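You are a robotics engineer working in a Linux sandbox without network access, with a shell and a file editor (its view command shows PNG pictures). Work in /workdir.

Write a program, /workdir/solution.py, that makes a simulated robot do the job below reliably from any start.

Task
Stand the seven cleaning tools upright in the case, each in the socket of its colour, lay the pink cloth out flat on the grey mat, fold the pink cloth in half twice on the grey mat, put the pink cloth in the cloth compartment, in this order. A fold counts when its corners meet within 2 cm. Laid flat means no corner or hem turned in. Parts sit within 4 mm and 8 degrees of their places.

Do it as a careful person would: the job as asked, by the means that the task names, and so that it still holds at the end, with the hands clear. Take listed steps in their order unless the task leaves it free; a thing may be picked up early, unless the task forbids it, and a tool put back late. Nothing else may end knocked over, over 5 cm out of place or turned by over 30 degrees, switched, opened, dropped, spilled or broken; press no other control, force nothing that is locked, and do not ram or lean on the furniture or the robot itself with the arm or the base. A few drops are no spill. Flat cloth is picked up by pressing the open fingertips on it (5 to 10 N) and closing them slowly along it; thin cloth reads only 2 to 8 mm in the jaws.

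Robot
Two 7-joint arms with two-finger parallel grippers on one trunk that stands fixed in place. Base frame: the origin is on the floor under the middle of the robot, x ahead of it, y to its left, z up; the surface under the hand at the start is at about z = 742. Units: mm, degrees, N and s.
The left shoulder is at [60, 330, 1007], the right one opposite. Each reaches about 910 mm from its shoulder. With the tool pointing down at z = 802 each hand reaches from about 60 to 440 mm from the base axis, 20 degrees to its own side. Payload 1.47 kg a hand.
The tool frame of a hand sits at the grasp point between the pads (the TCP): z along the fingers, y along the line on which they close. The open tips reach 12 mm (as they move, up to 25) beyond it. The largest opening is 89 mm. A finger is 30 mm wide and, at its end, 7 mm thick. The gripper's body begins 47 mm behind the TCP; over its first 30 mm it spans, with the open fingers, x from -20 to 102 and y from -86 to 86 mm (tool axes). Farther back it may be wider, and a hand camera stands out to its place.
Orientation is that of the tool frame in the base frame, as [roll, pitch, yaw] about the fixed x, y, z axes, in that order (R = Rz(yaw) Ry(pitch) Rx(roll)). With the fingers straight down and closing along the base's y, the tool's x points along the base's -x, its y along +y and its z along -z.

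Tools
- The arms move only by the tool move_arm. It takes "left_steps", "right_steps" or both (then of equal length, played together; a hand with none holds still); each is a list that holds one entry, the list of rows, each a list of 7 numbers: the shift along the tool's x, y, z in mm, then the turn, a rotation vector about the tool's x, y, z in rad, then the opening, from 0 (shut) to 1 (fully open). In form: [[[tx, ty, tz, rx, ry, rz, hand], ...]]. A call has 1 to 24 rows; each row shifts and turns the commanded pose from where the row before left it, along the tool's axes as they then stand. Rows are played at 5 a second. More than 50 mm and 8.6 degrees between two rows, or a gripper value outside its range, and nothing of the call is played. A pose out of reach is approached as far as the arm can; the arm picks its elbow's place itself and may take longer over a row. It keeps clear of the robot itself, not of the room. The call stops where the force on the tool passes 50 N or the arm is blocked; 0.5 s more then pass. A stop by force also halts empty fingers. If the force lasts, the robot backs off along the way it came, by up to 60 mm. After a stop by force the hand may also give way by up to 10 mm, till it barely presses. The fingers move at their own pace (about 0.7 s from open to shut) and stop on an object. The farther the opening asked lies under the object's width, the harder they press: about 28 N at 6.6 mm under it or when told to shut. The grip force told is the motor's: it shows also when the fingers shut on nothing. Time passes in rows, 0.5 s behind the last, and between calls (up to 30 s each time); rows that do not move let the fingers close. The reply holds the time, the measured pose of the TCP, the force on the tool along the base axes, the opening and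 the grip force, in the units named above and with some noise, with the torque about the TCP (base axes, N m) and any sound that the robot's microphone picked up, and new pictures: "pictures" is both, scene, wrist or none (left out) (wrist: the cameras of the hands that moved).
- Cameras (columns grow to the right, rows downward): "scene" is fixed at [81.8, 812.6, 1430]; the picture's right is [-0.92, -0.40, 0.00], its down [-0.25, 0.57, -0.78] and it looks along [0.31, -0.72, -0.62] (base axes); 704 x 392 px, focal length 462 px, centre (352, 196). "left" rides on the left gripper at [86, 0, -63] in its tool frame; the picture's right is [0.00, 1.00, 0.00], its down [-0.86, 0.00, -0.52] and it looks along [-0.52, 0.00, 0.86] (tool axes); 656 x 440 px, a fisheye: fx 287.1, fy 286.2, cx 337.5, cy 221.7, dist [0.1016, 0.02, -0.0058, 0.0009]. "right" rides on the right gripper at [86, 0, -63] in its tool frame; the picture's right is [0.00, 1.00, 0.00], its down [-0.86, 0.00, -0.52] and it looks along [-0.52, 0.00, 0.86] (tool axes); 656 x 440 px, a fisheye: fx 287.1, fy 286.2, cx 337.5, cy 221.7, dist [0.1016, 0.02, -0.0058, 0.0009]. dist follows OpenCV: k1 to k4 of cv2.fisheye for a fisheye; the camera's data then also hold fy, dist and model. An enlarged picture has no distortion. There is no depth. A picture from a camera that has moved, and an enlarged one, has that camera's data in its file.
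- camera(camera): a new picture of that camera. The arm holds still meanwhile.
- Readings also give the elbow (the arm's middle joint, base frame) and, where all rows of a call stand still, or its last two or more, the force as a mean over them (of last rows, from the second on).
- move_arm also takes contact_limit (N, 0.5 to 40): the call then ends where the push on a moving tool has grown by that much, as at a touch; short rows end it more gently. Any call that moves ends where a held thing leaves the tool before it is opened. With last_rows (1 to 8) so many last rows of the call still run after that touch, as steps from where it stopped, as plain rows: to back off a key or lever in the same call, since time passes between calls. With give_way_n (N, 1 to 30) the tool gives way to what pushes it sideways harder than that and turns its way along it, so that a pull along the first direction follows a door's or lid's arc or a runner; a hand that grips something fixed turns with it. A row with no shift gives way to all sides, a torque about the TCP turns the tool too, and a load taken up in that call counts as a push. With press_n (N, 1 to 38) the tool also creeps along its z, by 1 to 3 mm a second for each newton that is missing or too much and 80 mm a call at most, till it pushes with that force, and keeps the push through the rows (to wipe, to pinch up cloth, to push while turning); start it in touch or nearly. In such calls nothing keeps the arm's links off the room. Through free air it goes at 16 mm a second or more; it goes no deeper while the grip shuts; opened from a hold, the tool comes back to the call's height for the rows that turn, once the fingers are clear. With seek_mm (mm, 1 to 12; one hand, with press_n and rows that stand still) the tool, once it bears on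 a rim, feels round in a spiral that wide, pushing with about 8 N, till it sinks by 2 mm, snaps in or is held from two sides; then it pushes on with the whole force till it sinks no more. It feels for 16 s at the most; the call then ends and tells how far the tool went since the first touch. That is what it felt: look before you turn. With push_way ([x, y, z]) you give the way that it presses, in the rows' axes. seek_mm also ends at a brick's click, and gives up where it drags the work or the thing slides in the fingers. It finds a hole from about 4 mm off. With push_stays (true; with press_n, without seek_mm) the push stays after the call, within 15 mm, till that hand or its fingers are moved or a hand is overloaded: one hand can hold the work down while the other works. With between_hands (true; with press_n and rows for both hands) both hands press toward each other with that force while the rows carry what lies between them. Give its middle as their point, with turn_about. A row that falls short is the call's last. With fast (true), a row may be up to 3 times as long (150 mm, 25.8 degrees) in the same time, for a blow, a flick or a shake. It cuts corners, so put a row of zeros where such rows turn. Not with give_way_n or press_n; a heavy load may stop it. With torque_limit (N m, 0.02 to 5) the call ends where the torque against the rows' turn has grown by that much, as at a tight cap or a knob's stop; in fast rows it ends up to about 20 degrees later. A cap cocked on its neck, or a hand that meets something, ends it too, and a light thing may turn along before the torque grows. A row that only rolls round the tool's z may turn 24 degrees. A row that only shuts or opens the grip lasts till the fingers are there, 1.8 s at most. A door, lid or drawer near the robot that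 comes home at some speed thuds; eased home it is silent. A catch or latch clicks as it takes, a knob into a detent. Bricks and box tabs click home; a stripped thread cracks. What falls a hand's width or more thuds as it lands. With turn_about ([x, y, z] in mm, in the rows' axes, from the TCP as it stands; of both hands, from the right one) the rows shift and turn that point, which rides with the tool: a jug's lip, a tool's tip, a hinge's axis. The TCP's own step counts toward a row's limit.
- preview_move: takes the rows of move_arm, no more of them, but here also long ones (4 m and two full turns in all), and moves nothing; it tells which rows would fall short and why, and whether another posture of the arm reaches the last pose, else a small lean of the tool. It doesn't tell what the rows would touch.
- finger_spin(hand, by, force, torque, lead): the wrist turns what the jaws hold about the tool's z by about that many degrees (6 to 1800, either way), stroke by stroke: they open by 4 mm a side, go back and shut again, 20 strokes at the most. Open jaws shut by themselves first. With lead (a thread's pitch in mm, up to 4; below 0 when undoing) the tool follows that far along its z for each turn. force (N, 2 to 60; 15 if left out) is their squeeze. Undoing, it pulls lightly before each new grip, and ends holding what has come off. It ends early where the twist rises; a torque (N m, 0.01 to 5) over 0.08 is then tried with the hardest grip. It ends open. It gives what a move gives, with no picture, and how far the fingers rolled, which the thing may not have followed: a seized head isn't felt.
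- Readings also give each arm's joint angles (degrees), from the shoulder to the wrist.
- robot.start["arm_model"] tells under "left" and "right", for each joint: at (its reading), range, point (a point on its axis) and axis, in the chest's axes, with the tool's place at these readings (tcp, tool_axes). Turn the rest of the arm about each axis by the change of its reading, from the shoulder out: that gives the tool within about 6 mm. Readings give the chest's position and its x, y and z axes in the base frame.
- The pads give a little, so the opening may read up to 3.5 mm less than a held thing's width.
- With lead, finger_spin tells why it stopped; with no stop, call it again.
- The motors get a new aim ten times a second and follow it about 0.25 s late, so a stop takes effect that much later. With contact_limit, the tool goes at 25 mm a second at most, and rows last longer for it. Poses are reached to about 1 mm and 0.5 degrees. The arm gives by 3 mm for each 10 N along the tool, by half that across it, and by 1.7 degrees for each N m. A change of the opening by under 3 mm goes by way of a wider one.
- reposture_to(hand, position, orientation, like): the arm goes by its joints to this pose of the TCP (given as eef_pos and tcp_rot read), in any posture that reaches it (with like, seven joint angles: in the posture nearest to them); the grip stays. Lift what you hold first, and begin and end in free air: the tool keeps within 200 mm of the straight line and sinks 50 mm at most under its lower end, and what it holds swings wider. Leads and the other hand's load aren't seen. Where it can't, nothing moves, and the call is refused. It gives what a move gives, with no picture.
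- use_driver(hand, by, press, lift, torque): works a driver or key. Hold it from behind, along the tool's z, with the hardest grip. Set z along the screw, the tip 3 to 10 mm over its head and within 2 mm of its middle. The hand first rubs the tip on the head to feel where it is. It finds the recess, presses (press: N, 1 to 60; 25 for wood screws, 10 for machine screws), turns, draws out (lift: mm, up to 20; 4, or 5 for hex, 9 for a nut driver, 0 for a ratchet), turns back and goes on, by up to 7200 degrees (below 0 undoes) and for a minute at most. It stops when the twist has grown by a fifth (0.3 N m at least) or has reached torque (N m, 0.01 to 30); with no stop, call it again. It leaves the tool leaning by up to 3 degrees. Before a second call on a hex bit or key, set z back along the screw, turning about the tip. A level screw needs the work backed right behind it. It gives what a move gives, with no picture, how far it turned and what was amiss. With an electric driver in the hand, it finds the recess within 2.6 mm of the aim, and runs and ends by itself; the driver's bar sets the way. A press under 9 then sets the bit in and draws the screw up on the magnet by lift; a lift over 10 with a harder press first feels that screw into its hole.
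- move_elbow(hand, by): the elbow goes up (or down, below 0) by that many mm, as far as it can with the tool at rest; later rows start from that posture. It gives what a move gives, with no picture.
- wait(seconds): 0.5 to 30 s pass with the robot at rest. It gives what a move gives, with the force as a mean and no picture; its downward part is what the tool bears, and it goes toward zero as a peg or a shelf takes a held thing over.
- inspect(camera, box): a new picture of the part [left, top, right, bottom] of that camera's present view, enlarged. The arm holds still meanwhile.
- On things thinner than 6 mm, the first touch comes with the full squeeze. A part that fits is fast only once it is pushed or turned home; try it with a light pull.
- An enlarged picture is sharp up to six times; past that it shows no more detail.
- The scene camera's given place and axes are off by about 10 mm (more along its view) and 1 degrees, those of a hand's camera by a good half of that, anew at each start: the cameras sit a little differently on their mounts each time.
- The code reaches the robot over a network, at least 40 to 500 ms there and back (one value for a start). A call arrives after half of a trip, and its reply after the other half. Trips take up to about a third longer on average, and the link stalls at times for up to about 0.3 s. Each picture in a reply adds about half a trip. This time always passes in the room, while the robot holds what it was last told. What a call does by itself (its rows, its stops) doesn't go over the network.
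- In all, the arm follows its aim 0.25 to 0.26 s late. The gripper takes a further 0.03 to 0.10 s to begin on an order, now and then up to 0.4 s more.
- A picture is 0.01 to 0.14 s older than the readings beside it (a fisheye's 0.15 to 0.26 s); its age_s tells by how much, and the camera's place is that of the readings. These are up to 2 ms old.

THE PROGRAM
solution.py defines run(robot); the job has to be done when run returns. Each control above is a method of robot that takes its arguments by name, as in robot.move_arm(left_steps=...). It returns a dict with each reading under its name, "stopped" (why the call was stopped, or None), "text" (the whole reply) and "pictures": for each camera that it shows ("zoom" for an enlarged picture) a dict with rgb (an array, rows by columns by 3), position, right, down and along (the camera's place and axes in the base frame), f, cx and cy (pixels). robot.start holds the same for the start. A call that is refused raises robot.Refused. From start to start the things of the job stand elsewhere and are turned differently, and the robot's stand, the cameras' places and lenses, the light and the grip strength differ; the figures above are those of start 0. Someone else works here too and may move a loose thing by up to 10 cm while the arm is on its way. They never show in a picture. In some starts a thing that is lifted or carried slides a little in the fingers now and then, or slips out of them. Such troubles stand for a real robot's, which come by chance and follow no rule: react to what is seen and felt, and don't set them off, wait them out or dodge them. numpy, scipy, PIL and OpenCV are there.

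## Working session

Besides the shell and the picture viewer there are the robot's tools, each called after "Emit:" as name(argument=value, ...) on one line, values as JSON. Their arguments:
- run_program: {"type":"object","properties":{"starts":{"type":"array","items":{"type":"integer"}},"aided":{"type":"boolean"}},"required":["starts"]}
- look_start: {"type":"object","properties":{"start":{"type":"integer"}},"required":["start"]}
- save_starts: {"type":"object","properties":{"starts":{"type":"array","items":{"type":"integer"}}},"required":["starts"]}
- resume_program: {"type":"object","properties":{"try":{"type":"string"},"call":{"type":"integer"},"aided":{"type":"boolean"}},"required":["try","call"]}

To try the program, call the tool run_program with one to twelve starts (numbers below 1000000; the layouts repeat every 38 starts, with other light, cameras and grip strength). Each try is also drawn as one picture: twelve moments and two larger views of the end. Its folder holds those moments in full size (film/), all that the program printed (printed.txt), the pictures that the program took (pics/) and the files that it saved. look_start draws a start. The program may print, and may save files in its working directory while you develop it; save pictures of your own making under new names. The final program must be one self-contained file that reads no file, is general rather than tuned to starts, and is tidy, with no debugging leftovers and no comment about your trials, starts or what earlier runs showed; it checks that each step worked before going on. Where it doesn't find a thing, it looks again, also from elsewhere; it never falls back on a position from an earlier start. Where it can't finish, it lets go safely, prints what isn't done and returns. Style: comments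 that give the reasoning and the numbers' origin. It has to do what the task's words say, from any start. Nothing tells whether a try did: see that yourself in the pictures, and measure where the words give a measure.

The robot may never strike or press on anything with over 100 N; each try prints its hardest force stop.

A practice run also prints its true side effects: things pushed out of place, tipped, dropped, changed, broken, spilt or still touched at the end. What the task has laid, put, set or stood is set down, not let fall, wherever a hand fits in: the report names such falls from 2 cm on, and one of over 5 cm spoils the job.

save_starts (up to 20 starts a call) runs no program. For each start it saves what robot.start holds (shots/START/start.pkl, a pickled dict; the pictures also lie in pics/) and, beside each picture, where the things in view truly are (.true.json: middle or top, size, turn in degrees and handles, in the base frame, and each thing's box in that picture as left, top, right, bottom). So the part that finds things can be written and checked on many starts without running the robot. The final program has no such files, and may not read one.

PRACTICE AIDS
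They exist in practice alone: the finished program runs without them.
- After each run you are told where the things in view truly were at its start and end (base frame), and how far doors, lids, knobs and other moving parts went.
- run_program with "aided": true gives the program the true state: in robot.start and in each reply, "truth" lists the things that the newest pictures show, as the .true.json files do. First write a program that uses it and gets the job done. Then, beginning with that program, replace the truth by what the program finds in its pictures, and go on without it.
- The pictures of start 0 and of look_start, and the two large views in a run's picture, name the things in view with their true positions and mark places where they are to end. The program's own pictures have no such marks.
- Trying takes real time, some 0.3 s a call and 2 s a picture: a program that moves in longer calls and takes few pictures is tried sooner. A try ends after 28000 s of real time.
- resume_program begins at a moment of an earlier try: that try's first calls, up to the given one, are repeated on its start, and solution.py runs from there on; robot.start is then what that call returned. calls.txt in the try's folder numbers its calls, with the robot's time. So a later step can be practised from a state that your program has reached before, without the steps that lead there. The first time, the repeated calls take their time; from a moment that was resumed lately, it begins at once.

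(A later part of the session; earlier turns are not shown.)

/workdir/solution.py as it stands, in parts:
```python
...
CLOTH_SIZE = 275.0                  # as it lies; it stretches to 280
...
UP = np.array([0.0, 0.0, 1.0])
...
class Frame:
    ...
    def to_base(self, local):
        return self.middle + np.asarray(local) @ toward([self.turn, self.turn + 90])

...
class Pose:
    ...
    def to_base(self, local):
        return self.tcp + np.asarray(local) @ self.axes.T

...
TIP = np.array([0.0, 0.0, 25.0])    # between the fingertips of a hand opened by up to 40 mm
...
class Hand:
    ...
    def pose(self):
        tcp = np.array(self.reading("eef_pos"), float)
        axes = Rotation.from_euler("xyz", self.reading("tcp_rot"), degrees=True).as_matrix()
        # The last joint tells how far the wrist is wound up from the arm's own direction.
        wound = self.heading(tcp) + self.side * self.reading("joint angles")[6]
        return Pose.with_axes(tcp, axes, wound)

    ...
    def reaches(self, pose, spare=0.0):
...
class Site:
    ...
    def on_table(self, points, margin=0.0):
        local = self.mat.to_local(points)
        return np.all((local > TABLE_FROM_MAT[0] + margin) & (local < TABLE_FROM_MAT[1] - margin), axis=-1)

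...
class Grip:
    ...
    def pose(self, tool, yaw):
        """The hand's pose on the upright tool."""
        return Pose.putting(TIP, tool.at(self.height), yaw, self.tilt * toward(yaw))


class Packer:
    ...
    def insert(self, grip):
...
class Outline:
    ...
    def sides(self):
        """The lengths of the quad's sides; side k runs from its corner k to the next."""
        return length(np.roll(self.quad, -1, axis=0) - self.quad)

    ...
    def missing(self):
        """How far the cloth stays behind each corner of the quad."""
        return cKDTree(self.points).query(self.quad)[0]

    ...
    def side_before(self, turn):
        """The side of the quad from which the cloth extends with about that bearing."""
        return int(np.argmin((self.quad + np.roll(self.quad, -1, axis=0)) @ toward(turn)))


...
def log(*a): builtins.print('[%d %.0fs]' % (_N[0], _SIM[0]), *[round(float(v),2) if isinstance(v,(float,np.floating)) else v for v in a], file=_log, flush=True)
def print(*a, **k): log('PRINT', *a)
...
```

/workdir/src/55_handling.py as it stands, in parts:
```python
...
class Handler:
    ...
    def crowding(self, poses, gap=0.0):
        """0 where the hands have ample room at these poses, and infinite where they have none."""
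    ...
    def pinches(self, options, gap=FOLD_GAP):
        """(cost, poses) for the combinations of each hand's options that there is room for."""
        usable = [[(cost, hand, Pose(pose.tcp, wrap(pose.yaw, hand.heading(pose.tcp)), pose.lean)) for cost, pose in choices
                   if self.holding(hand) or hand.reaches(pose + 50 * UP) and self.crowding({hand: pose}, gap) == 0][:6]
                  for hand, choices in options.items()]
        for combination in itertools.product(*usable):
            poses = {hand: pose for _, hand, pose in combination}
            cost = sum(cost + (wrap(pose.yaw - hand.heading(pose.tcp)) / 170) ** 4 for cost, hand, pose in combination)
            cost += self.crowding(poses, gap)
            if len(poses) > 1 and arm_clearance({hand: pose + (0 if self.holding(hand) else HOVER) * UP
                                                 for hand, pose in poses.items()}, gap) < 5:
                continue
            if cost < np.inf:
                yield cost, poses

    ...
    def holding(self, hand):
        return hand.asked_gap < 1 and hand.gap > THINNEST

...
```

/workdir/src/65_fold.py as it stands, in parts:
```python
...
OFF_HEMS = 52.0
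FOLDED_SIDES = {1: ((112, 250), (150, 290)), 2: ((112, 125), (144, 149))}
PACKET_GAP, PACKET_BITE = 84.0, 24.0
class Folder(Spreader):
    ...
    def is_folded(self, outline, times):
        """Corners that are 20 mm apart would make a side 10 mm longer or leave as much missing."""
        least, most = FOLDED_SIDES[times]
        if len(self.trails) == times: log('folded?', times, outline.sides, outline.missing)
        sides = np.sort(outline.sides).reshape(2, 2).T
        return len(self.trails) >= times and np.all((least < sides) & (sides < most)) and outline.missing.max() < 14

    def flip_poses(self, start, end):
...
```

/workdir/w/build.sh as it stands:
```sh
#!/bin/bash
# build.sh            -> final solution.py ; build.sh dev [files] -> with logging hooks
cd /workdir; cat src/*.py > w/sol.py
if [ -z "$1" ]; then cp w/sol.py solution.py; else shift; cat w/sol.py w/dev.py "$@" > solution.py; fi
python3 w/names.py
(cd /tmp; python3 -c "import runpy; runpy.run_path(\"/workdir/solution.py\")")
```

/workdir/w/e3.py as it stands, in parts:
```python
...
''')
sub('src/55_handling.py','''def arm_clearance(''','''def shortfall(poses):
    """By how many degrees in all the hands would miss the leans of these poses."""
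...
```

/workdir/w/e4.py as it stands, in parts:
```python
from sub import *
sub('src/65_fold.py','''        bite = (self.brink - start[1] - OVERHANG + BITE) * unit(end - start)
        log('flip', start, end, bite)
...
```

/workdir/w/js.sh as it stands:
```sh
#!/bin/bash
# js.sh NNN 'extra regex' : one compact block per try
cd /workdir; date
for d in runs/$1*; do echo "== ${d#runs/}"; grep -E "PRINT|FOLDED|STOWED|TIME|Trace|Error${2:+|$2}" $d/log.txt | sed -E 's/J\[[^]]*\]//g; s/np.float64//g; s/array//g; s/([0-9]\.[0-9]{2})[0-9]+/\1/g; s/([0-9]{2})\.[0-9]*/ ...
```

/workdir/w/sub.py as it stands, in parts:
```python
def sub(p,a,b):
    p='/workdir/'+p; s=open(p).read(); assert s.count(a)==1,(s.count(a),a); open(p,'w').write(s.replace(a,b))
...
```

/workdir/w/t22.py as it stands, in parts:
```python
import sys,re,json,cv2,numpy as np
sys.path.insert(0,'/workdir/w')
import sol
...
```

```bash
cd /workdir; python3 - <<'E'
import sys; sys.path.insert(0,'/workdir/w')
from sub import sub
sub('src/65_fold.py','''        """Corners that are 20 mm apart would make a side 10 mm longer or leave as much missing."""
''','''        """Corners that are 20 mm apart would make a side 10 mm longer or leave as much missing.
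        Halves that lie askew show best along the first fold's free hems, which lie flattest."""
''')
sub('src/65_fold.py','''        return len(self.trails) >= times and np.all((least < sides) & (sides < most)) and outline.missing.max() < 14
''','''        return (len(self.trails) >= times and np.all((least < sides) & (sides < most)) and outline.missing.max() < 15
                and outline.sides[outline.side_before(self.trails[0] + 180)] < CLOTH_SIZE + 9)
''')
sub('src/65_fold.py',"(150, 290))","(150, 295))")
sub('src/55_handling.py','''                   if self.holding(hand) or hand.reaches(pose + 50 * UP) and self.crowding({hand: pose}, gap) == 0][:6]
''','''                   if self.holding(hand) or self.site.on_table(pose.to_base(TIP), 15) and hand.reaches(pose + 50 * UP)
                   and self.crowding({hand: pose}, gap) == 0][:6]
''')
E
grep -n 'CLOTH_SIZE =' src/*; python3 - <<'E'
import re,glob
for d in sorted(glob.glob('/workdir/runs/081_*'))+glob.glob('/workdir/runs/085_*')+glob.glob('/workdir/runs/072_*'):
    t=open(d+'/log.txt').read(); R=[int(x) for x in re.findall(r' (\d+)r [LR]',t)]; P=[int(x) for x in re.findall(r"12 \{'press_n': 8.0\} (\d+)r",t)]
    print(d[14:],re.findall(r'\[\d+ (\d+)s',t)[-1],sum(R),P)
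E
w/build.sh dev w/hooks.py w/exp4.py; cd w;  timeout 200 python3 t12.py 18 | tail -1; tail -8 ../solution.py
```

```text
src/10_base.py:33:CLOTH_SIZE = 275.0                  # as it lies; it stretches to 280
081_start38 1098 1815 [37, 15, 28, 36, 40, 24, 26, 20, 32, 23]
081_start39 849 1272 [22, 14, 25, 34, 29, 13, 31]
081_start42 802 1033 [24, 21, 12, 14, 26]
081_start44 817 1182 [34, 11, 10, 30, 30, 31, 25]
081_start46 702 1008 [26, 22, 24, 38, 17]
081_start51 916 1229 [13, 24, 13, 35, 27]
081_start54 800 1207 [22, 14, 11, 36, 22]
081_start55 726 955 [17, 10, 21, 32, 14]
081_start57 1189 750 []
081_start60 796 1059 [23, 20, 25, 35, 31]
081_start65 843 1137 [27, 19, 22, 27, 33, 13, 12, 28]
081_start73 818 1037 [12, 22, 13, 33, 24]
085_start7 484 177 [20]
072_start7 443 247 [19]
18 [ 410. -155.] fold [8 -76] 180 1 [12 12] 0.0 [0, 0, 0, 0, 0, 0, 0] stow [1] [525 218] -45.3 116.0 45.0 1 [3] [0 0 0 0 0 0] sim 140 cpu 0
    if path==PACKET_PATH: s.rig.settle(); keep(s.rig.left.look(),s.rig.left,'h')
_pre(Handler,'lay',_hang)
_run=run
def run(robot):
    try: _run(Spy(robot))
    except TimeoutError: log('TIME')
    except Exception: log(traceback.format_exc())
LIMIT=900
```

Emit:
run_program(starts=[45,64,66,67,68,69,72,75,130,91,88,94], aided=true)

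```text
start 45: the program ran to its end; ended at 714 s after 432 calls; force stops 0; side effects: none; picture: runs/087_start45/film.png
truly, at the start (base frame, mm): black kit case middle [618.0, 244.0, 755.0], turned -94.0 degrees; blue screen spray middle [405.0, 447.0, 788.0], turned 42.0 degrees; red air duster middle [441.0, 161.0, 792.0], turned -107.0 degrees; purple dropper bottle middle [427.0, 94.0, 779.0], turned -81.0 degrees; yellow keyboard brush middle [385.0, 283.0, 783.0], turned -88.0 degrees; green gel pot middle [462.0, 235.0, 768.0], turned 141.0 degrees; orange swab tube middle [383.0, 205.0, 782.0], turned 174.0 degrees; teal lens pen middle [472.0, 94.0, 778.0], turned 41.0 degrees; pink cloth middle [587.0, -113.0, 760.0], its own corners [[494.0, -69.0, 757.0], [564.0, -99.0, 743.0], [570.0, -166.0, 765.0], [652.0, -12.0, 743.0]], 32% lying open; grey mat top [560.0, -155.0, 742.0], turned -90.0 degrees; cloth compartment top [615.0, 189.0, 746.0], turned -94.0 degrees
truly, at the end (base frame, mm): black kit case middle [615.0, 244.0, 755.0], turned -93.0 degrees; blue screen spray middle [686.0, 362.0, 794.0], turned -25.0 degrees; red air duster middle [622.0, 367.0, 798.0], turned -65.0 degrees; purple dropper bottle middle [562.0, 370.0, 785.0], turned -106.0 degrees; yellow keyboard brush middle [688.0, 308.0, 789.0], turned -62.0 degrees; green gel pot middle [642.0, 312.0, 774.0], turned 118.0 degrees; orange swab tube middle [594.0, 314.0, 788.0], turned -167.0 degrees; teal lens pen middle [550.0, 318.0, 784.0], turned 104.0 degrees; pink cloth middle [606.0, 185.0, 753.0], its own corners [[654.0, 253.0, 761.0], [666.0, 255.0, 747.0], [673.0, 253.0, 748.0], [655.0, 260.0, 748.0]], 24% lying open; grey mat top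 [560.0, -155.0, 742.0], turned -90.0 degrees; cloth compartment top [612.0, 189.0, 746.0], turned -93.0 degrees; teal t-shirt middle [388.0, 836.0, 784.0], its own corners (two of the hem, then the upper outer ends) [[295.0, 828.0, 744.0], [399.0, 855.0, 742.0], [308.0, 708.0, 752.0], [320.0, 896.0, 741.0]], the middle of its top edge [499.0, 804.0, 744.0], 12% lying open
truly, parts that move: light switch rocker turns from -7 (shut) to 7 (open) degrees: 7 at the start, 7 to 7 on the way, 7 at the end

start 64: the program ran to its end; ended at 918 s after 540 calls; force stops 0; side effects: none; picture: runs/087_start64/film.png
truly, at the start (base frame, mm): black kit case middle [681.0, 327.0, 755.0], turned 34.0 degrees; blue screen spray middle [421.0, 104.0, 790.0], turned -161.0 degrees; red air duster middle [424.0, 461.0, 792.0], turned 70.0 degrees; purple dropper bottle middle [424.0, 234.0, 779.0], turned 175.0 degrees; yellow keyboard brush middle [429.0, 397.0, 783.0], turned -54.0 degrees; green gel pot middle [437.0, 528.0, 768.0], turned -170.0 degrees; orange swab tube middle [432.0, 331.0, 782.0], turned -174.0 degrees; teal lens pen middle [476.0, 382.0, 778.0], turned 126.0 degrees; pink cloth middle [545.0, -46.0, 763.0], its own corners [[512.0, 41.0, 748.0], [536.0, -28.0, 743.0], [490.0, -81.0, 752.0], [586.0, 16.0, 743.0]], 25% lying open; grey mat top [560.0, -55.0, 742.0], turned -90.0 degrees; cloth compartment top [726.0, 358.0, 746.0], turned 34.0 degrees
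truly, at the end (base frame, mm): black kit case middle [681.0, 327.0, 755.0], turned 34.0 degrees; blue screen spray middle [545.0, 310.0, 794.0], turned -124.0 degrees; red air duster middle [580.0, 259.0, 798.0], turned 21.0 degrees; purple dropper bottle middle [613.0, 208.0, 785.0], turned 177.0 degrees; yellow keyboard brush middle [585.0, 345.0, 789.0], turned -63.0 degrees; green gel pot middle [610.0, 307.0, 774.0], turned 153.0 degrees; orange swab tube middle [639.0, 268.0, 788.0], turned 145.0 degrees; teal lens pen middle [663.0, 231.0, 784.0], turned 111.0 degrees; pink cloth middle [428.0, -89.0, 750.0], its own corners [[448.0, 21.0, 750.0], [502.0, 39.0, 747.0], [532.0, -208.0, 743.0], [411.0, -218.0, 760.0]], 52% lying open; grey mat top [560.0, -55.0, 742.0], turned -90.0 degrees; cloth compartment top [726.0, 358.0, 746.0], turned 34.0 degrees; light switch rocker middle [886.0, -230.0, 1143.0], turned to 7.0 degrees (shut -7.0, open 7.0)
truly, parts that move: light switch rocker turns from -7 (shut) to 7 (open) degrees: 7 at the start, 7 to 7 on the way, 7 at the end

start 66: the program ran to its end; ended at 866 s after 438 calls; force stops 0; side effects: none; picture: runs/087_start66/film.png
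truly, at the start (base frame, mm): black kit case middle [620.0, 272.0, 755.0], turned -159.0 degrees; blue screen spray middle [345.0, 397.0, 788.0], turned 80.0 degrees; red air duster middle [407.0, 450.0, 792.0], turned -47.0 degrees; purple dropper bottle middle [439.0, 65.0, 779.0], turned 32.0 degrees; yellow keyboard brush middle [358.0, 289.0, 783.0], turned -112.0 degrees; green gel pot middle [380.0, 125.0, 768.0], turned 158.0 degrees; orange swab tube middle [351.0, 195.0, 782.0], turned 45.0 degrees; teal lens pen middle [370.0, 23.0, 780.0], turned -13.0 degrees; pink cloth middle [544.0, -97.0, 760.0], its own corners [[465.0, -57.0, 758.0], [525.0, -83.0, 743.0], [510.0, -143.0, 780.0], [592.0, 6.0, 743.0]], 30% lying open; grey mat top [510.0, -155.0, 742.0], turned -90.0 degrees; cloth compartment top [569.0, 252.0, 746.0], turned -159.0 degrees; light switch rocker middle [836.0, -330.0, 1143.0], turned to 7.0 degrees (shut -7.0, open 7.0)
truly, at the end (base frame, mm): black kit case middle [613.0, 266.0, 755.0], turned -161.0 degrees; blue screen spray middle [750.0, 247.0, 794.0], turned 61.0 degrees; red air duster middle [729.0, 307.0, 798.0], turned -111.0 degrees; purple dropper bottle middle [708.0, 366.0, 785.0], turned 70.0 degrees; yellow keyboard brush middle [701.0, 222.0, 789.0], turned -168.0 degrees; green gel pot middle [687.0, 267.0, 774.0], turned -177.0 degrees; orange swab tube middle [670.0, 314.0, 788.0], turned 11.0 degrees; teal lens pen middle [656.0, 355.0, 784.0], turned 35.0 degrees; pink cloth middle [555.0, 255.0, 752.0], its own corners [[595.0, 329.0, 755.0], [615.0, 330.0, 747.0], [605.0, 328.0, 752.0], [604.0, 326.0, 758.0]], 23% lying open; grey mat top [510.0, -155.0, 742.0], turned -90.0 degrees; cloth compartment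 top [561.0, 248.0, 746.0], turned -161.0 degrees; teal t-shirt middle [338.0, 836.0, 784.0], its own corners (two of the hem, then the upper outer ends) [[245.0, 828.0, 744.0], [349.0, 855.0, 742.0], [258.0, 708.0, 752.0], [270.0, 896.0, 741.0]], the middle of its top edge [449.0, 804.0, 744.0], 12% lying open
truly, parts that move: light switch rocker turns from -7 (shut) to 7 (open) degrees: 7 at the start, 7 to 7 on the way, 7 at the end

start 67: the program ran to its end; ended at 894 s after 555 calls; force stops 0; side effects: none; picture: runs/087_start67/film.png
truly, at the start (base frame, mm): black kit case middle [651.0, 286.0, 755.0], turned 17.0 degrees; blue screen spray middle [424.0, 212.0, 788.0], turned 135.0 degrees; red air duster middle [472.0, 461.0, 792.0], turned -5.0 degrees; purple dropper bottle middle [420.0, -27.0, 781.0], turned 9.0 degrees; yellow keyboard brush middle [338.0, 318.0, 783.0], turned -105.0 degrees; green gel pot middle [368.0, 450.0, 768.0], turned 153.0 degrees; orange swab tube middle [345.0, 145.0, 782.0], turned 128.0 degrees; teal lens pen middle [396.0, 118.0, 778.0], turned 3.0 degrees; pink cloth middle [470.0, -129.0, 761.0], its own corners [[434.0, -43.0, 754.0], [462.0, -122.0, 743.0], [414.0, -152.0, 754.0], [520.0, -66.0, 743.0]], 26% lying open; grey mat top [510.0, -105.0, 742.0], turned -90.0 degrees; cloth compartment top [703.0, 302.0, 746.0], turned 17.0 degrees
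truly, at the end (base frame, mm): black kit case middle [651.0, 286.0, 755.0], turned 17.0 degrees; blue screen spray middle [516.0, 309.0, 794.0], turned 150.0 degrees; red air duster middle [533.0, 251.0, 798.0], turned -75.0 degrees; purple dropper bottle middle [553.0, 191.0, 785.0], turned 39.0 degrees; yellow keyboard brush middle [565.0, 331.0, 789.0], turned -172.0 degrees; green gel pot middle [578.0, 289.0, 774.0], turned 119.0 degrees; orange swab tube middle [593.0, 240.0, 788.0], turned 102.0 degrees; teal lens pen middle [606.0, 199.0, 784.0], turned 23.0 degrees; pink cloth middle [703.0, 301.0, 751.0], its own corners [[753.0, 371.0, 756.0], [758.0, 370.0, 756.0], [759.0, 379.0, 754.0], [757.0, 381.0, 747.0]], 26% lying open; grey mat top [510.0, -105.0, 742.0], turned -90.0 degrees; cloth compartment top [703.0, 302.0, 746.0], turned 17.0 degrees
truly, parts that move: light switch rocker turns from -7 (shut) to 7 (open) degrees: 7 at the start, 7 to 7 on the way, 7 at the end

start 68: the program ran to its end; ended at 745 s after 418 calls; force stops 0; side effects: none; picture: runs/087_start68/film.png
truly, at the start (base frame, mm): black kit case middle [619.0, 340.0, 755.0], turned 16.0 degrees; blue screen spray middle [373.0, 239.0, 788.0], turned 1.0 degrees; red air duster middle [379.0, 482.0, 792.0], turned -17.0 degrees; purple dropper bottle middle [353.0, 186.0, 779.0], turned 174.0 degrees; yellow keyboard brush middle [393.0, 425.0, 783.0], turned -96.0 degrees; green gel pot middle [586.0, 531.0, 768.0], turned 95.0 degrees; orange swab tube middle [533.0, 154.0, 782.0], turned -41.0 degrees; teal lens pen middle [510.0, 505.0, 778.0], turned 144.0 degrees; pink cloth middle [506.0, -93.0, 761.0], its own corners [[446.0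, -37.0, 762.0], [490.0, -85.0, 743.0], [461.0, -141.0, 771.0], [551.0, -12.0, 743.0]], 26% lying open; grey mat top [510.0, -55.0, 742.0], turned -90.0 degrees; cloth compartment top [672.0, 355.0, 746.0], turned 16.0 degrees
truly, at the end (base frame, mm): black kit case middle [618.0, 340.0, 755.0], turned 16.0 degrees; blue screen spray middle [484.0, 365.0, 794.0], turned 22.0 degrees; red air duster middle [500.0, 307.0, 798.0], turned -96.0 degrees; purple dropper bottle middle [517.0, 248.0, 785.0], turned -114.0 degrees; yellow keyboard brush middle [532.0, 388.0, 789.0], turned 123.0 degrees; green gel pot middle [545.0, 344.0, 774.0], turned 76.0 degrees; orange swab tube middle [558.0, 295.0, 788.0], turned -79.0 degrees; teal lens pen middle [572.0, 254.0, 784.0], turned 114.0 degrees; pink cloth middle [670.0, 360.0, 759.0], its own corners [[728.0, 420.0, 755.0], [730.0, 420.0, 747.0], [741.0, 416.0, 751.0], [734.0, 417.0, 752.0]], 21% lying open; grey mat top [510.0, -55.0, 742.0], turned -90.0 degrees; cloth compartment top [671.0, 355.0, 746.0], turned 16.0 degrees
truly, parts that move: light switch rocker turns from -7 (shut) to 7 (open) degrees: 7 at the start, 7 to 7 on the way, 7 at the end

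start 69: the program ran to its end; ended at 1117 s after 605 calls; force stops 0; side effects: none; picture: runs/087_start69/film.png
truly, at the start (base frame, mm): black kit case middle [666.0, 406.0, 755.0], turned 91.0 degrees; blue screen spray middle [481.0, 113.0, 788.0], turned 160.0 degrees; red air duster middle [623.0, 116.0, 792.0], turned 34.0 degrees; purple dropper bottle middle [457.0, 191.0, 779.0], turned 56.0 degrees; yellow keyboard brush middle [541.0, 300.0, 783.0], turned -102.0 degrees; green gel pot middle [444.0, 426.0, 768.0], turned -32.0 degrees; orange swab tube middle [593.0, 55.0, 782.0], turned 60.0 degrees; teal lens pen middle [551.0, 196.0, 778.0], turned -162.0 degrees; pink cloth middle [607.0, -154.0, 761.0], its own corners [[545.0, -88.0, 754.0], [594.0, -149.0, 745.0], [569.0, -200.0, 751.0], [653.0, -80.0, 743.0]], 26% lying open; grey mat top [610.0, -155.0, 742.0], turned -90.0 degrees; cloth compartment top [665.0, 461.0, 746.0], turned 91.0 degrees
truly, at the end (base frame, mm): black kit case middle [666.0, 406.0, 755.0], turned 91.0 degrees; blue screen spray middle [606.0, 284.0, 794.0], turned 148.0 degrees; red air duster middle [667.0, 285.0, 798.0], turned 79.0 degrees; purple dropper bottle middle [731.0, 285.0, 785.0], turned 72.0 degrees; yellow keyboard brush middle [541.0, 300.0, 783.0], turned -102.0 degrees; green gel pot middle [645.0, 337.0, 774.0], turned -45.0 degrees; orange swab tube middle [693.0, 338.0, 788.0], turned 61.0 degrees; teal lens pen middle [737.0, 339.0, 784.0], turned -111.0 degrees; pink cloth middle [662.0, 455.0, 752.0], its own corners [[730.0, 395.0, 756.0], [723.0, 391.0, 750.0], [721.0, 387.0, 750.0], [735.0, 398.0, 747.0]], 26% lying open; grey mat top [610.0, -155.0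, 742.0], turned -90.0 degrees; cloth compartment top [665.0, 461.0, 746.0], turned 91.0 degrees; teal t-shirt middle [439.0, 836.0, 784.0], its own corners (two of the hem, then the upper outer ends) [[345.0, 828.0, 744.0], [449.0, 855.0, 742.0], [358.0, 708.0, 752.0], [370.0, 896.0, 741.0]], the middle of its top edge [549.0, 804.0, 744.0], 12% lying open
truly, parts that move: light switch rocker turns from -7 (shut) to 7 (open) degrees: 7 at the start, 7 to 7 on the way, 7 at the end

start 72: the program ran to its end; ended at 719 s after 435 calls; force stops 0; side effects: none; picture: runs/087_start72/film.png
truly, at the start (base frame, mm): black kit case middle [567.0, 186.0, 755.0], turned 16.0 degrees; blue screen spray middle [555.0, 417.0, 788.0], turned -69.0 degrees; red air duster middle [351.0, 394.0, 792.0], turned -154.0 degrees; purple dropper bottle middle [362.0, 148.0, 779.0], turned -159.0 degrees; yellow keyboard brush middle [411.0, 353.0, 783.0], turned -110.0 degrees; green gel pot middle [448.0, 433.0, 768.0], turned 152.0 degrees; orange swab tube middle [311.0, 117.0, 782.0], turned -117.0 degrees; teal lens pen middle [321.0, 239.0, 778.0], turned 50.0 degrees; pink cloth middle [526.0, -103.0, 762.0], its own corners [[477.0, -30.0, 753.0], [516.0, -92.0, 743.0], [469.0, -133.0, 754.0], [602.0, -35.0, 743.0]], 26% lying open; grey mat top [510.0, -155.0, 742.0], turned -90.0 degrees; cloth compartment top [619.0, 201.0, 746.0], turned 16.0 degrees
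truly, at the end (base frame, mm): black kit case middle [567.0, 186.0, 755.0], turned 16.0 degrees; blue screen spray middle [433.0, 211.0, 794.0], turned -97.0 degrees; red air duster middle [449.0, 151.0, 798.0], turned 148.0 degrees; purple dropper bottle middle [467.0, 91.0, 785.0], turned -179.0 degrees; yellow keyboard brush middle [482.0, 232.0, 789.0], turned 177.0 degrees; green gel pot middle [493.0, 188.0, 774.0], turned 119.0 degrees; orange swab tube middle [508.0, 143.0, 788.0], turned -135.0 degrees; teal lens pen middle [519.0, 100.0, 784.0], turned 44.0 degrees; pink cloth middle [617.0, 190.0, 753.0], its own corners [[595.0, 127.0, 760.0], [566.0, 108.0, 748.0], [567.0, 110.0, 753.0], [568.0, 122.0, 756.0]], 23% lying open; grey mat top [510.0, -155.0, 742.0], turned -90.0 degrees; cloth compartment top [619.0, 201.0, 746.0], turned 16.0 degrees; teal t-shirt middle [338.0, 836.0, 784.0], its own corners (two of the hem, then the upper outer ends) [[245.0, 828.0, 744.0], [349.0, 855.0, 742.0], [258.0, 708.0, 752.0], [270.0, 896.0, 741.0]], the middle of its top edge [449.0, 804.0, 744.0], 12% lying open
truly, parts that move: light switch rocker turns from -7 (shut) to 7 (open) degrees: 7 at the start, 7 to 7 on the way, 7 at the end

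start 75: the program ran to its end; ended at 1001 s after 569 calls; force stops 0; side effects: none; picture: runs/087_start75/film.png
truly, at the start (base frame, mm): black kit case middle [642.0, 238.0, 755.0], turned -113.0 degrees; blue screen spray middle [640.0, 458.0, 788.0], turned 14.0 degrees; red air duster middle [454.0, 165.0, 792.0], turned 88.0 degrees; purple dropper bottle middle [388.0, -64.0, 781.0], turned -164.0 degrees; yellow keyboard brush middle [437.0, 394.0, 783.0], turned -89.0 degrees; green gel pot middle [547.0, 476.0, 768.0], turned -31.0 degrees; orange swab tube middle [429.0, 225.0, 782.0], turned -12.0 degrees; teal lens pen middle [447.0, 458.0, 778.0], turned 68.0 degrees; pink cloth middle [595.0, -150.0, 761.0], its own corners [[551.0, -68.0, 751.0], [580.0, -139.0, 744.0], [532.0, -177.0, 754.0], [644.0, -87.0, 743.0]], 26% lying open; grey mat top [560.0, -105.0, 742.0], turned -90.0 degrees; cloth compartment top [620.0, 188.0, 746.0], turned -113.0 degrees
truly, at the end (base frame, mm): black kit case middle [642.0, 238.0, 755.0], turned -113.0 degrees; blue screen spray middle [747.0, 325.0, 794.0], turned 43.0 degrees; red air duster middle [690.0, 351.0, 798.0], turned 114.0 degrees; purple dropper bottle middle [634.0, 374.0, 785.0], turned -109.0 degrees; yellow keyboard brush middle [733.0, 274.0, 789.0], turned -131.0 degrees; green gel pot middle [691.0, 293.0, 774.0], turned -49.0 degrees; orange swab tube middle [646.0, 313.0, 788.0], turned -3.0 degrees; teal lens pen middle [606.0, 328.0, 784.0], turned 63.0 degrees; pink cloth middle [463.0, -102.0, 747.0], its own corners [[399.0, -44.0, 743.0], [403.0, -40.0, 757.0], [407.0, -34.0, 747.0], [405.0, -24.0, 743.0]], 27% lying open; grey mat top [560.0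, -105.0, 742.0], turned -90.0 degrees; cloth compartment top [620.0, 188.0, 746.0], turned -113.0 degrees; light switch rocker middle [886.0, -280.0, 1143.0], turned to 7.0 degrees (shut -7.0, open 7.0)
truly, parts that move: light switch rocker turns from -7 (shut) to 7 (open) degrees: 7 at the start, 7 to 7 on the way, 7 at the end

start 130: the program ran to its end; ended at 975 s after 486 calls; force stops 0; side effects: none; picture: runs/087_start130/film.png
truly, at the start (base frame, mm): black kit case middle [709.0, 109.0, 755.0], turned 101.0 degrees; blue screen spray middle [519.0, -80.0, 790.0], turned -90.0 degrees; red air duster middle [511.0, 335.0, 792.0], turned -143.0 degrees; purple dropper bottle middle [547.0, 26.0, 779.0], turned -122.0 degrees; yellow keyboard brush middle [517.0, 82.0, 783.0], turned -77.0 degrees; green gel pot middle [645.0, 350.0, 768.0], turned -175.0 degrees; orange swab tube middle [558.0, 207.0, 782.0], turned 16.0 degrees; teal lens pen middle [494.0, 1.0, 778.0], turned 67.0 degrees; pink cloth middle [659.0, -293.0, 764.0], its own corners [[574.0, -268.0, 754.0], [629.0, -322.0, 743.0], [652.0, -365.0, 750.0], [685.0, -213.0, 743.0]], 23% lying open; grey mat top [660.0, -255.0, 742.0], turned -90.0 degrees; cloth compartment top [699.0, 163.0, 746.0], turned 101.0 degrees
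truly, at the end (base frame, mm): black kit case middle [709.0, 109.0, 755.0], turned 101.0 degrees; blue screen spray middle [671.0, -22.0, 794.0], turned -49.0 degrees; red air duster middle [732.0, -11.0, 798.0], turned -151.0 degrees; purple dropper bottle middle [792.0, -1.0, 785.0], turned -169.0 degrees; yellow keyboard brush middle [654.0, 27.0, 789.0], turned -40.0 degrees; green gel pot middle [698.0, 36.0, 774.0], turned 159.0 degrees; orange swab tube middle [747.0, 45.0, 788.0], turned 28.0 degrees; teal lens pen middle [790.0, 53.0, 784.0], turned 83.0 degrees; pink cloth middle [553.0, -297.0, 748.0], its own corners [[688.0, -185.0, 746.0], [469.0, -160.0, 753.0], [543.0, -404.0, 745.0], [642.0, -424.0, 763.0]], 69% lying open; grey mat top [660.0, -255.0, 742.0], turned -90.0 degrees; cloth compartment top [699.0, 163.0, 746.0], turned 101.0 degrees; teal t-shirt middle [488.0, 736.0, 784.0], its own corners (two of the hem, then the upper outer ends) [[395.0, 728.0, 744.0], [499.0, 755.0, 742.0], [408.0, 608.0, 752.0], [420.0, 796.0, 741.0]], the middle of its top edge [599.0, 704.0, 744.0], 12% lying open; light switch rocker middle [986.0, -430.0, 1143.0], turned to 7.0 degrees (shut -7.0, open 7.0)
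truly, parts that move: light switch rocker turns from -7 (shut) to 7 (open) degrees: 7 at the start, 7 to 7 on the way, 7 at the end

start 91: the program ran to its end; ended at 777 s after 465 calls; force stops 0; side effects: none; picture: runs/087_start91/film.png
truly, at the start (base frame, mm): black kit case middle [663.0, 305.0, 755.0], turned -24.0 degrees; blue screen spray middle [463.0, 62.0, 790.0], turned 124.0 degrees; red air duster middle [444.0, 204.0, 792.0], turned 50.0 degrees; purple dropper bottle middle [429.0, 130.0, 779.0], turned 107.0 degrees; yellow keyboard brush middle [419.0, 382.0, 783.0], turned -97.0 degrees; green gel pot middle [515.0, 500.0, 768.0], turned 93.0 degrees; orange swab tube middle [395.0, 328.0, 782.0], turned -145.0 degrees; teal lens pen middle [393.0, 226.0, 778.0], turned -5.0 degrees; pink cloth middle [533.0, -114.0, 762.0], its own corners [[458.0, -63.0, 758.0], [515.0, -107.0, 743.0], [491.0, -162.0, 751.0], [582.0, -20.0, 743.0]], 26% lying open; grey mat top [560.0, -105.0, 742.0], turned -90.0 degrees; cloth compartment top [713.0, 282.0, 746.0], turned -24.0 degrees
truly, at the end (base frame, mm): black kit case middle [663.0, 305.0, 755.0], turned -24.0 degrees; blue screen spray middle [578.0, 412.0, 794.0], turned 167.0 degrees; red air duster middle [553.0, 355.0, 798.0], turned 155.0 degrees; purple dropper bottle middle [526.0, 298.0, 785.0], turned -164.0 degrees; yellow keyboard brush middle [629.0, 397.0, 789.0], turned -64.0 degrees; green gel pot middle [610.0, 354.0, 774.0], turned 74.0 degrees; orange swab tube middle [589.0, 309.0, 788.0], turned -91.0 degrees; teal lens pen middle [573.0, 271.0, 784.0], turned 5.0 degrees; pink cloth middle [720.0, 279.0, 752.0], its own corners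 [[751.0, 201.0, 759.0], [750.0, 188.0, 747.0], [753.0, 191.0, 757.0], [750.0, 201.0, 758.0]], 24% lying open; grey mat top [560.0, -105.0, 742.0], turned -90.0 degrees; cloth compartment top [713.0, 282.0, 746.0], turned -24.0 degrees
truly, parts that move: light switch rocker turns from -7 (shut) to 7 (open) degrees: 7 at the start, 7 to 7 on the way, 7 at the end

start 88: the program ran to its end; ended at 865 s after 494 calls; force stops 0; side effects: none; picture: runs/087_start88/film.png
truly, at the start (base frame, mm): black kit case middle [613.0, 196.0, 755.0], turned -111.0 degrees; blue screen spray middle [375.0, 185.0, 788.0], turned 136.0 degrees; red air duster middle [474.0, 436.0, 792.0], turned 46.0 degrees; purple dropper bottle middle [412.0, 122.0, 779.0], turned 77.0 degrees; yellow keyboard brush middle [348.0, 250.0, 783.0], turned -53.0 degrees; green gel pot middle [412.0, 442.0, 768.0], turned -175.0 degrees; orange swab tube middle [420.0, -23.0, 784.0], turned -53.0 degrees; teal lens pen middle [364.0, 383.0, 778.0], turned 110.0 degrees; pink cloth middle [520.0, -104.0, 764.0], its own corners [[450.0, -54.0, 755.0], [507.0, -97.0, 743.0], [481.0, -142.0, 759.0], [559.0, -21.0, 743.0]], 23% lying open; grey mat top [510.0, -155.0, 742.0], turned -90.0 degrees; cloth compartment top [594.0, 145.0, 746.0], turned -111.0 degrees
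truly, at the end (base frame, mm): black kit case middle [613.0, 196.0, 755.0], turned -111.0 degrees; blue screen spray middle [715.0, 289.0, 794.0], turned -161.0 degrees; red air duster middle [656.0, 311.0, 798.0], turned 36.0 degrees; purple dropper bottle middle [600.0, 333.0, 785.0], turned 109.0 degrees; yellow keyboard brush middle [703.0, 235.0, 789.0], turned -46.0 degrees; green gel pot middle [659.0, 254.0, 774.0], turned 152.0 degrees; orange swab tube middle [614.0, 271.0, 788.0], turned -15.0 degrees; teal lens pen middle [574.0, 286.0, 784.0], turned 116.0 degrees; pink cloth middle [595.0, 135.0, 755.0], its own corners [[671.0, 189.0, 752.0], [671.0, 173.0, 747.0], [679.0, 169.0, 747.0], [672.0, 186.0, 750.0]], 24% lying open; grey mat top [510.0, -155.0, 742.0], turned -90.0 degrees; cloth compartment top [594.0, 145.0, 746.0], turned -111.0 degrees; teal t-shirt middle [338.0, 836.0, 784.0], its own corners (two of the hem, then the upper outer ends) [[245.0, 828.0, 744.0], [349.0, 855.0, 742.0], [258.0, 708.0, 752.0], [270.0, 896.0, 741.0]], the middle of its top edge [449.0, 804.0, 744.0], 12% lying open
truly, parts that move: light switch rocker turns from -7 (shut) to 7 (open) degrees: 7 at the start, 7 to 7 on the way, 7 at the end

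start 94: the program ran to its end; ended at 760 s after 463 calls; force stops 0; side effects: none; picture: runs/087_start94/film.png
truly, at the start (base frame, mm): black kit case middle [525.0, 218.0, 755.0], turned 71.0 degrees; blue screen spray middle [293.0, 159.0, 788.0], turned -6.0 degrees; red air duster middle [344.0, 415.0, 792.0], turned 170.0 degrees; purple dropper bottle middle [294.0, 208.0, 779.0], turned 97.0 degrees; yellow keyboard brush middle [309.0, 326.0, 783.0], turned -118.0 degrees; green gel pot middle [270.0, 461.0, 768.0], turned -163.0 degrees; orange swab tube middle [327.0, 72.0, 782.0], turned -122.0 degrees; teal lens pen middle [406.0, 438.0, 778.0], turned -164.0 degrees; pink cloth middle [442.0, -214.0, 762.0], its own corners [[364.0, -175.0, 756.0], [420.0, -201.0, 743.0], [410.0, -270.0, 766.0], [460.0, -118.0, 743.0]], 26% lying open; grey mat top [410.0, -155.0, 742.0], turned -90.0 degrees; cloth compartment top [544.0, 270.0, 746.0], turned 71.0 degrees; light switch rocker middle [736.0, -330.0, 1143.0], turned to 7.0 degrees (shut -7.0, open 7.0)
truly, at the end (base frame, mm): black kit case middle [525.0, 214.0, 755.0], turned 72.0 degrees; blue screen spray middle [430.0, 117.0, 794.0], turned -34.0 degrees; red air duster middle [489.0, 98.0, 798.0], turned 160.0 degrees; purple dropper bottle middle [547.0, 80.0, 785.0], turned 51.0 degrees; yellow keyboard brush middle [439.0, 168.0, 789.0], turned 156.0 degrees; green gel pot middle [483.0, 156.0, 774.0], turned -110.0 degrees; orange swab tube middle [530.0, 140.0, 788.0], turned -104.0 degrees; teal lens pen middle [571.0, 128.0, 784.0], turned -161.0 degrees; pink cloth middle [543.0, 264.0, 756.0], its own corners [[568.0, 175.0, 754.0], [556.0,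 179.0, 754.0], [564.0, 179.0, 760.0], [573.0, 187.0, 756.0]], 21% lying open; grey mat top [410.0, -155.0, 742.0], turned -90.0 degrees; cloth compartment top [542.0, 267.0, 746.0], turned 72.0 degrees; light switch rocker middle [736.0, -330.0, 1143.0], turned to 7.0 degrees (shut -7.0, open 7.0); teal t-shirt middle [238.0, 836.0, 784.0], its own corners (two of the hem, then the upper outer ends) [[145.0, 828.0, 744.0], [249.0, 855.0, 742.0], [158.0, 708.0, 752.0], [170.0, 896.0, 741.0]], the middle of its top edge [349.0, 804.0, 744.0], 12% lying open
truly, parts that move: light switch rocker turns from -7 (shut) to 7 (open) degrees: 7 at the start, 7 to 7 on the way, 7 at the end
```

```bash
cd /workdir; python3 w/fe.py 087; W=110 w/js.sh 087 '\] (ear|anchor|stowed|STOWED|HOOKFAIL)' | sed -E 's/(FOLDED max [0-9]+).*/\1/' | awk '/^==/{printf "\n%s ",$0; next}{printf "%s ",$0}'
```

```text
087_45 [11,11] g3.0 g2.8 o11 o13 F1:13 [-2,-5,0][-10,3,9] s[129,141,270,277] m8 F2:12 [[1,7,0],[-7,0,6],[4,2,11]] s[127,131,141,146] m10
087_64 [12,12] g3.2 g3.1 o8 o11 F1:10 [0,-5,5][10,-4,1] s[126,126,271,286] m8 s[96,129,143,169] m31
087_66 [12,12] g3.3 g3.7 o4 o6 F1:9 [1,0,1][3,-5,8] s[125,127,274,276] m7 F2:11 [[0,0,2],[1,-2,9],[-2,-5,10]] s[128,128,139,140] m3
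087_67 [11,11] g2.1 g3.4 o11 o11 F1:11 [1,-5,10][4,1,2] s[124,143,272,277] m8 F2:11 [[5,-4,8],[8,-2,8],[2,-3,8]] s[138,140,140,143] m2
087_68 [12,12] g3.0 g3.8 o16 o21 F1:22 [5,-2,8][5,-4,22] s[125,127,275,278] m4 F2:18 [[4,-2,2],[3,-4,5],[3,-6,17]] s[120,139,140,140] m3
087_69 [11,11] g2.4 g2.4 o25 o27 F1:26 [0,1,10][6,3,26] s[140,140,276,280] m3 F2:13 [[1,4,1],[2,3,3],[-2,2,13]] s[140,142,142,144] m4
087_72 [12,12] g3.3 g3.2 o6 o7 F1:9 [3,-1,2][5,0,8] s[125,126,274,278] m8 F2:10 [[2,0,2],[4,-1,5],[2,0,10]] s[124,129,136,141] m2
087_75 [12,12] g2.3 g2.6 o12 o14 F1:15 [-2,5,0][5,-1,15] s[138,140,271,282] m5 F2:21 [[6,20,0],[8,10,4],[4,4,14]] s[137,140,142,160] m6
087_88 [12,12] g3.1 g2.3 o5 o4 F1:4 [3,1,3][1,0,3] s[121,144,266,270] m10 F2:18 [[2,0,2],[-7,-3,10],[-10,-8,14]] s[137,139,140,141] m4
087_91 [12,11] g2.9 g3.5 o9 o11 F1:11 [1,0,2][4,10,5] s[123,127,273,277] m6 F2:18 [[0,-1,2],[7,-2,10],[10,-11,11]] s[126,128,138,140] m2
087_94 [12,12] g2.8 g4.5 o9 o8 F1:8 [2,1,8][-2,2,3] s[125,126,273,282] m5 F2:12 [[2,1,9],[1,-3,11],[2,-3,12]] s[125,127,139,141] m2
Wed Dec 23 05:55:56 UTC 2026 
== 087_start130 [236] anchor R 1 [672 -224] [310] anchor R 1 [583 -379] [343] Setback: the second hand found no place on the cloth [368] anchor R 1 [750 -161] [401] Setback: the second hand found no place on the cloth [428] anchor R 1 [724 -161] [486] TIME 
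== 087_start45 [231] anchor R 1 [612 -34] [349] FOLDED max 13 [366] FOLDED max 12 [415] stowed? [130 120 136 129] [6.9 2.7 6.9 4.7] -5.77 [415] STOWED True ([7,12,14,18,19,23],[19,5,6,6]) [[-66,38],[-68,50],[-67,57],[-73,39]] [432] The kit is packed. 
== 087_start64 [231] anchor R -1 [616 -19] [332] FOLDED max 10 [346] Setback: the R arm fell short [349] While letting go: the R arm fell short [351] While letting go: the R arm fell short [353] While letting go: the R arm fell short [372] anchor R 1 [618 -12] [388] Setback: the cloth hangs bunched up [414] anchor R 1 [492 -19] [484] anchor R 1 [452 1.2] [540] TIME 
== 087_start66 [233] anchor R 1 [557 -22] [353] FOLDED max 9 [371] FOLDED max 11 [421] stowed? [134 115 125 119] [3.3 2.1 0.5 0.6] -6.01 [421] STOWED True ([6,9,10,11,16,21],[13,5,10,16]) [[-58,-65],[-78,-60],[-68,-61],[-66,-59]] [438] The kit is packed. 
== 087_start67 [229] anchor R -1 [548 -102] [471] FOLDED max 11 [489] FOLDED max 11 [538] stowed? [134 124 128 135] [3.6 1.3 1.9 1.6] -17 [538] STOWED True ([5,7,9,10,14,14],[14,14,12,5]) [[67,51],[72,49],[76,57],[74,60]] [555] The kit is packed. 
== 087_start68 [232] anchor R 1 [510 -32] [335] FOLDED max 22 [352] FOLDED max 18 [401] stowed? [118 107 138 117] [4.5 4.1 7.6 0.9] -11 [401] STOWED True ([7,7,7,8,12,14],[13,5,9,10]) [[72,48],[74,48],[83,41],[77,44]] [418] The kit is packed. 
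== 087_start69 [212] anchor R 1 [611 -96] [393] Setback: the L arm fell short [394] While letting go: the L arm fell short [420] anchor R -1 [706 -147] [520] FOLDED max 26 [536] FOLDED max 13 [588] stowed? [126 134 139 128] [1.5 2.9 2.1 2.3] -3.63 [588] STOWED True ([4,10,10,13,14,18],[14,8,8,5]) [[-68,-63],[-71,-56],[-75,-54],[-65,-68]] [605] The kit is packed. 
== 087_start72 [230] anchor R 1 [559 -46] [349] FOLDED max 9 [367] FOLDED max 10 [418] stowed? [126 121 133 112] [2.7 2.7 5.4 0.8] -14 [418] STOWED True ([5,12,16,27,33,36],[18,6,11,14]) [[-45,-63],[-78,-73],[-76,-72],[-72,-60]] [435] The kit is packed. 
== 087_start75 [232] anchor R -1 [673 -122] [303] anchor R 1 [667 -4.3] [373] anchor R -1 [426 -263] [446] anchor R 1 [593 -130] [548] FOLDED max 15 [565] FOLDED max 21 [569] TIME 
== 087_start88 [232] anchor R 1 [521 -49] [403] FOLDED max 4 [419] FOLDED max 18 [468] stowed? [126 126 134 138] [7.2 1.1 9.1 0.7] 3.4 [477] stowed? [122 128 135 136] [7 0.8 9.2 0.4] -2.08 [477] STOWED True ([3,8,13,16,18,22],[10,5,5,8]) [[-67,56],[-52,61],[-51,70],[-65,58]] [494] The kit is packed. 
== 087_start91 [229] anchor R 1 [544 -45] [321] ear 6.17 [436 -230] 2 [337] ear 11 [439 -237] 1 [380] FOLDED max 11 [397] FOLDED max 18 [448] stowed? [119 125 119 137] [8.1 3.2 1 2.6] -18 [448] STOWED True ([1,10,10,10,17,17],[17,5,15,16]) [[68,-58],[73,-70],[74,-66],[68,-58]] [465] The kit is packed. 
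== 087_start94 [144] Setback: the red air duster has been moved [259] anchor R -1 [501 -143] [377] FOLDED max 8 [394] FOLDED max 12 [446] stowed? [103 131 124 117] [3.4 0.4 2.2 6.6] -13 [446] STOWED True ([8,10,12,12,13,18],[12,12,18,14]) [[-78,-51],[-78,-38],[-76,-46],[-65,-52]] [463] The kit is packed. 
```

```bash
cd /workdir; for s in 45 66 67 68 69 72 88 91 94; do echo $s $(awk '/\] stow /{on=1} on' runs/087_start$s/log.txt | grep -E '\] (stow |PATTED|pinched|hang)' | sed -E 's/^\[[0-9]+ [0-9]+s\] //; s/ top.*//; s/corner.*//; s/, /,/g; s/(PATTED max [0-9]+).*/\1/; s/stow \[1\] \[[^]]*\]//' | tr -s ' '); done; F=""; for s in 45 66 72 88; do F="$F $(ls runs/087_start$s/h0*.png | tail -1)"; done; for s in 45 66 72 88; do F="$F $(ls runs/087_start$s/o0*.png | tail -1)"; done; python3 w/mont.py 4 380 $F
```

```text
45 -50.26 -138.06 -45.0 1 [np.float64(3.0)] [np.float64(0.0),np.float64(0.0),np.float64(0.0),np.float64(0.0),np.float64(0.0),np.float64(0.0)] PATTED max 13 pinched l 4.4 hang max 40 [[82,2,330],[80,0,290],[74,1,302],[79,0,311]]
66 -48.27 -115.88 45.0 1 [np.float64(3.0)] [np.float64(0.0),np.float64(0.0),np.float64(0.0),np.float64(0.0),np.float64(0.0),np.float64(0.0)] PATTED max 10 pinched l 5.8 hang max 11 [[75,3,313],[73,6,304],[74,7,311],[76,5,315]]
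67 -47.59 -118.03 -135.0 1 [np.float64(3.0)] [np.float64(0.0),np.float64(0.0),np.float64(0.0),np.float64(0.0),np.float64(0.0),np.float64(0.0)] PATTED max 11 pinched l 5.7 hang max 32 [[83,-2,329],[87,2,323],[76,-2,318],[75,1,298]]
68 -48.34 -119.49 -135.0 1 [np.float64(3.0)] [np.float64(0.0),np.float64(0.0),np.float64(0.0),np.float64(0.0),np.float64(0.0),np.float64(0.0)] PATTED max 15 pinched l 7.0 hang max 19 [[81,0,319],[74,3,301],[81,3,319],[81,2,314]]
69 -45.59 135.92 45.0 1 [np.float64(3.0)] [np.float64(0.0),np.float64(0.0),np.float64(0.0),np.float64(0.0),np.float64(0.0),np.float64(0.0)] PATTED max 10 pinched l 6.1 hang max 19 [[64,-1,312],[69,1,309],[71,3,309],[77,0,297]]
72 -50.53 61.34 45.0 1 [np.float64(3.0)] [np.float64(9.0),np.float64(3.0),np.float64(0.0),np.float64(0.0),np.float64(0.0),np.float64(0.0)] PATTED max 10 pinched l 6.4 hang max 32 [[67,-1,310],[72,7,279],[62,-1,301],[68,2,308]]
88 -43.16 -154.93 -45.0 1 [np.float64(3.0)] [np.float64(0.0),np.float64(0.0),np.float64(0.0),np.float64(0.0),np.float64(0.0),np.float64(0.0)] PATTED max 17 pinched l 4.6 hang max 27 [[82,3,311],[87,-2,284],[83,2,296],[84,5,308]]
91 -50.14 110.62 135.0 1 [np.float64(3.0)] [np.float64(0.0),np.float64(0.0),np.float64(0.0),np.float64(0.0),np.float64(0.0),np.float64(0.0)] PATTED max 11 pinched l 5.0 hang max 19 [[76,-2,319],[74,1,300],[76,0,316],[80,-2,313]]
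94 -48.84 117.27 45.0 1 [np.float64(2.9999999999999996)] [np.float64(0.0),np.float64(0.0),np.float64(0.0),np.float64(0.0),np.float64(0.0),np.float64(0.0)] PATTED max 10 pinched l 7.1 hang max 19 [[74,6,312],[76,2,313],[76,4,318],[85,4,327]]
```

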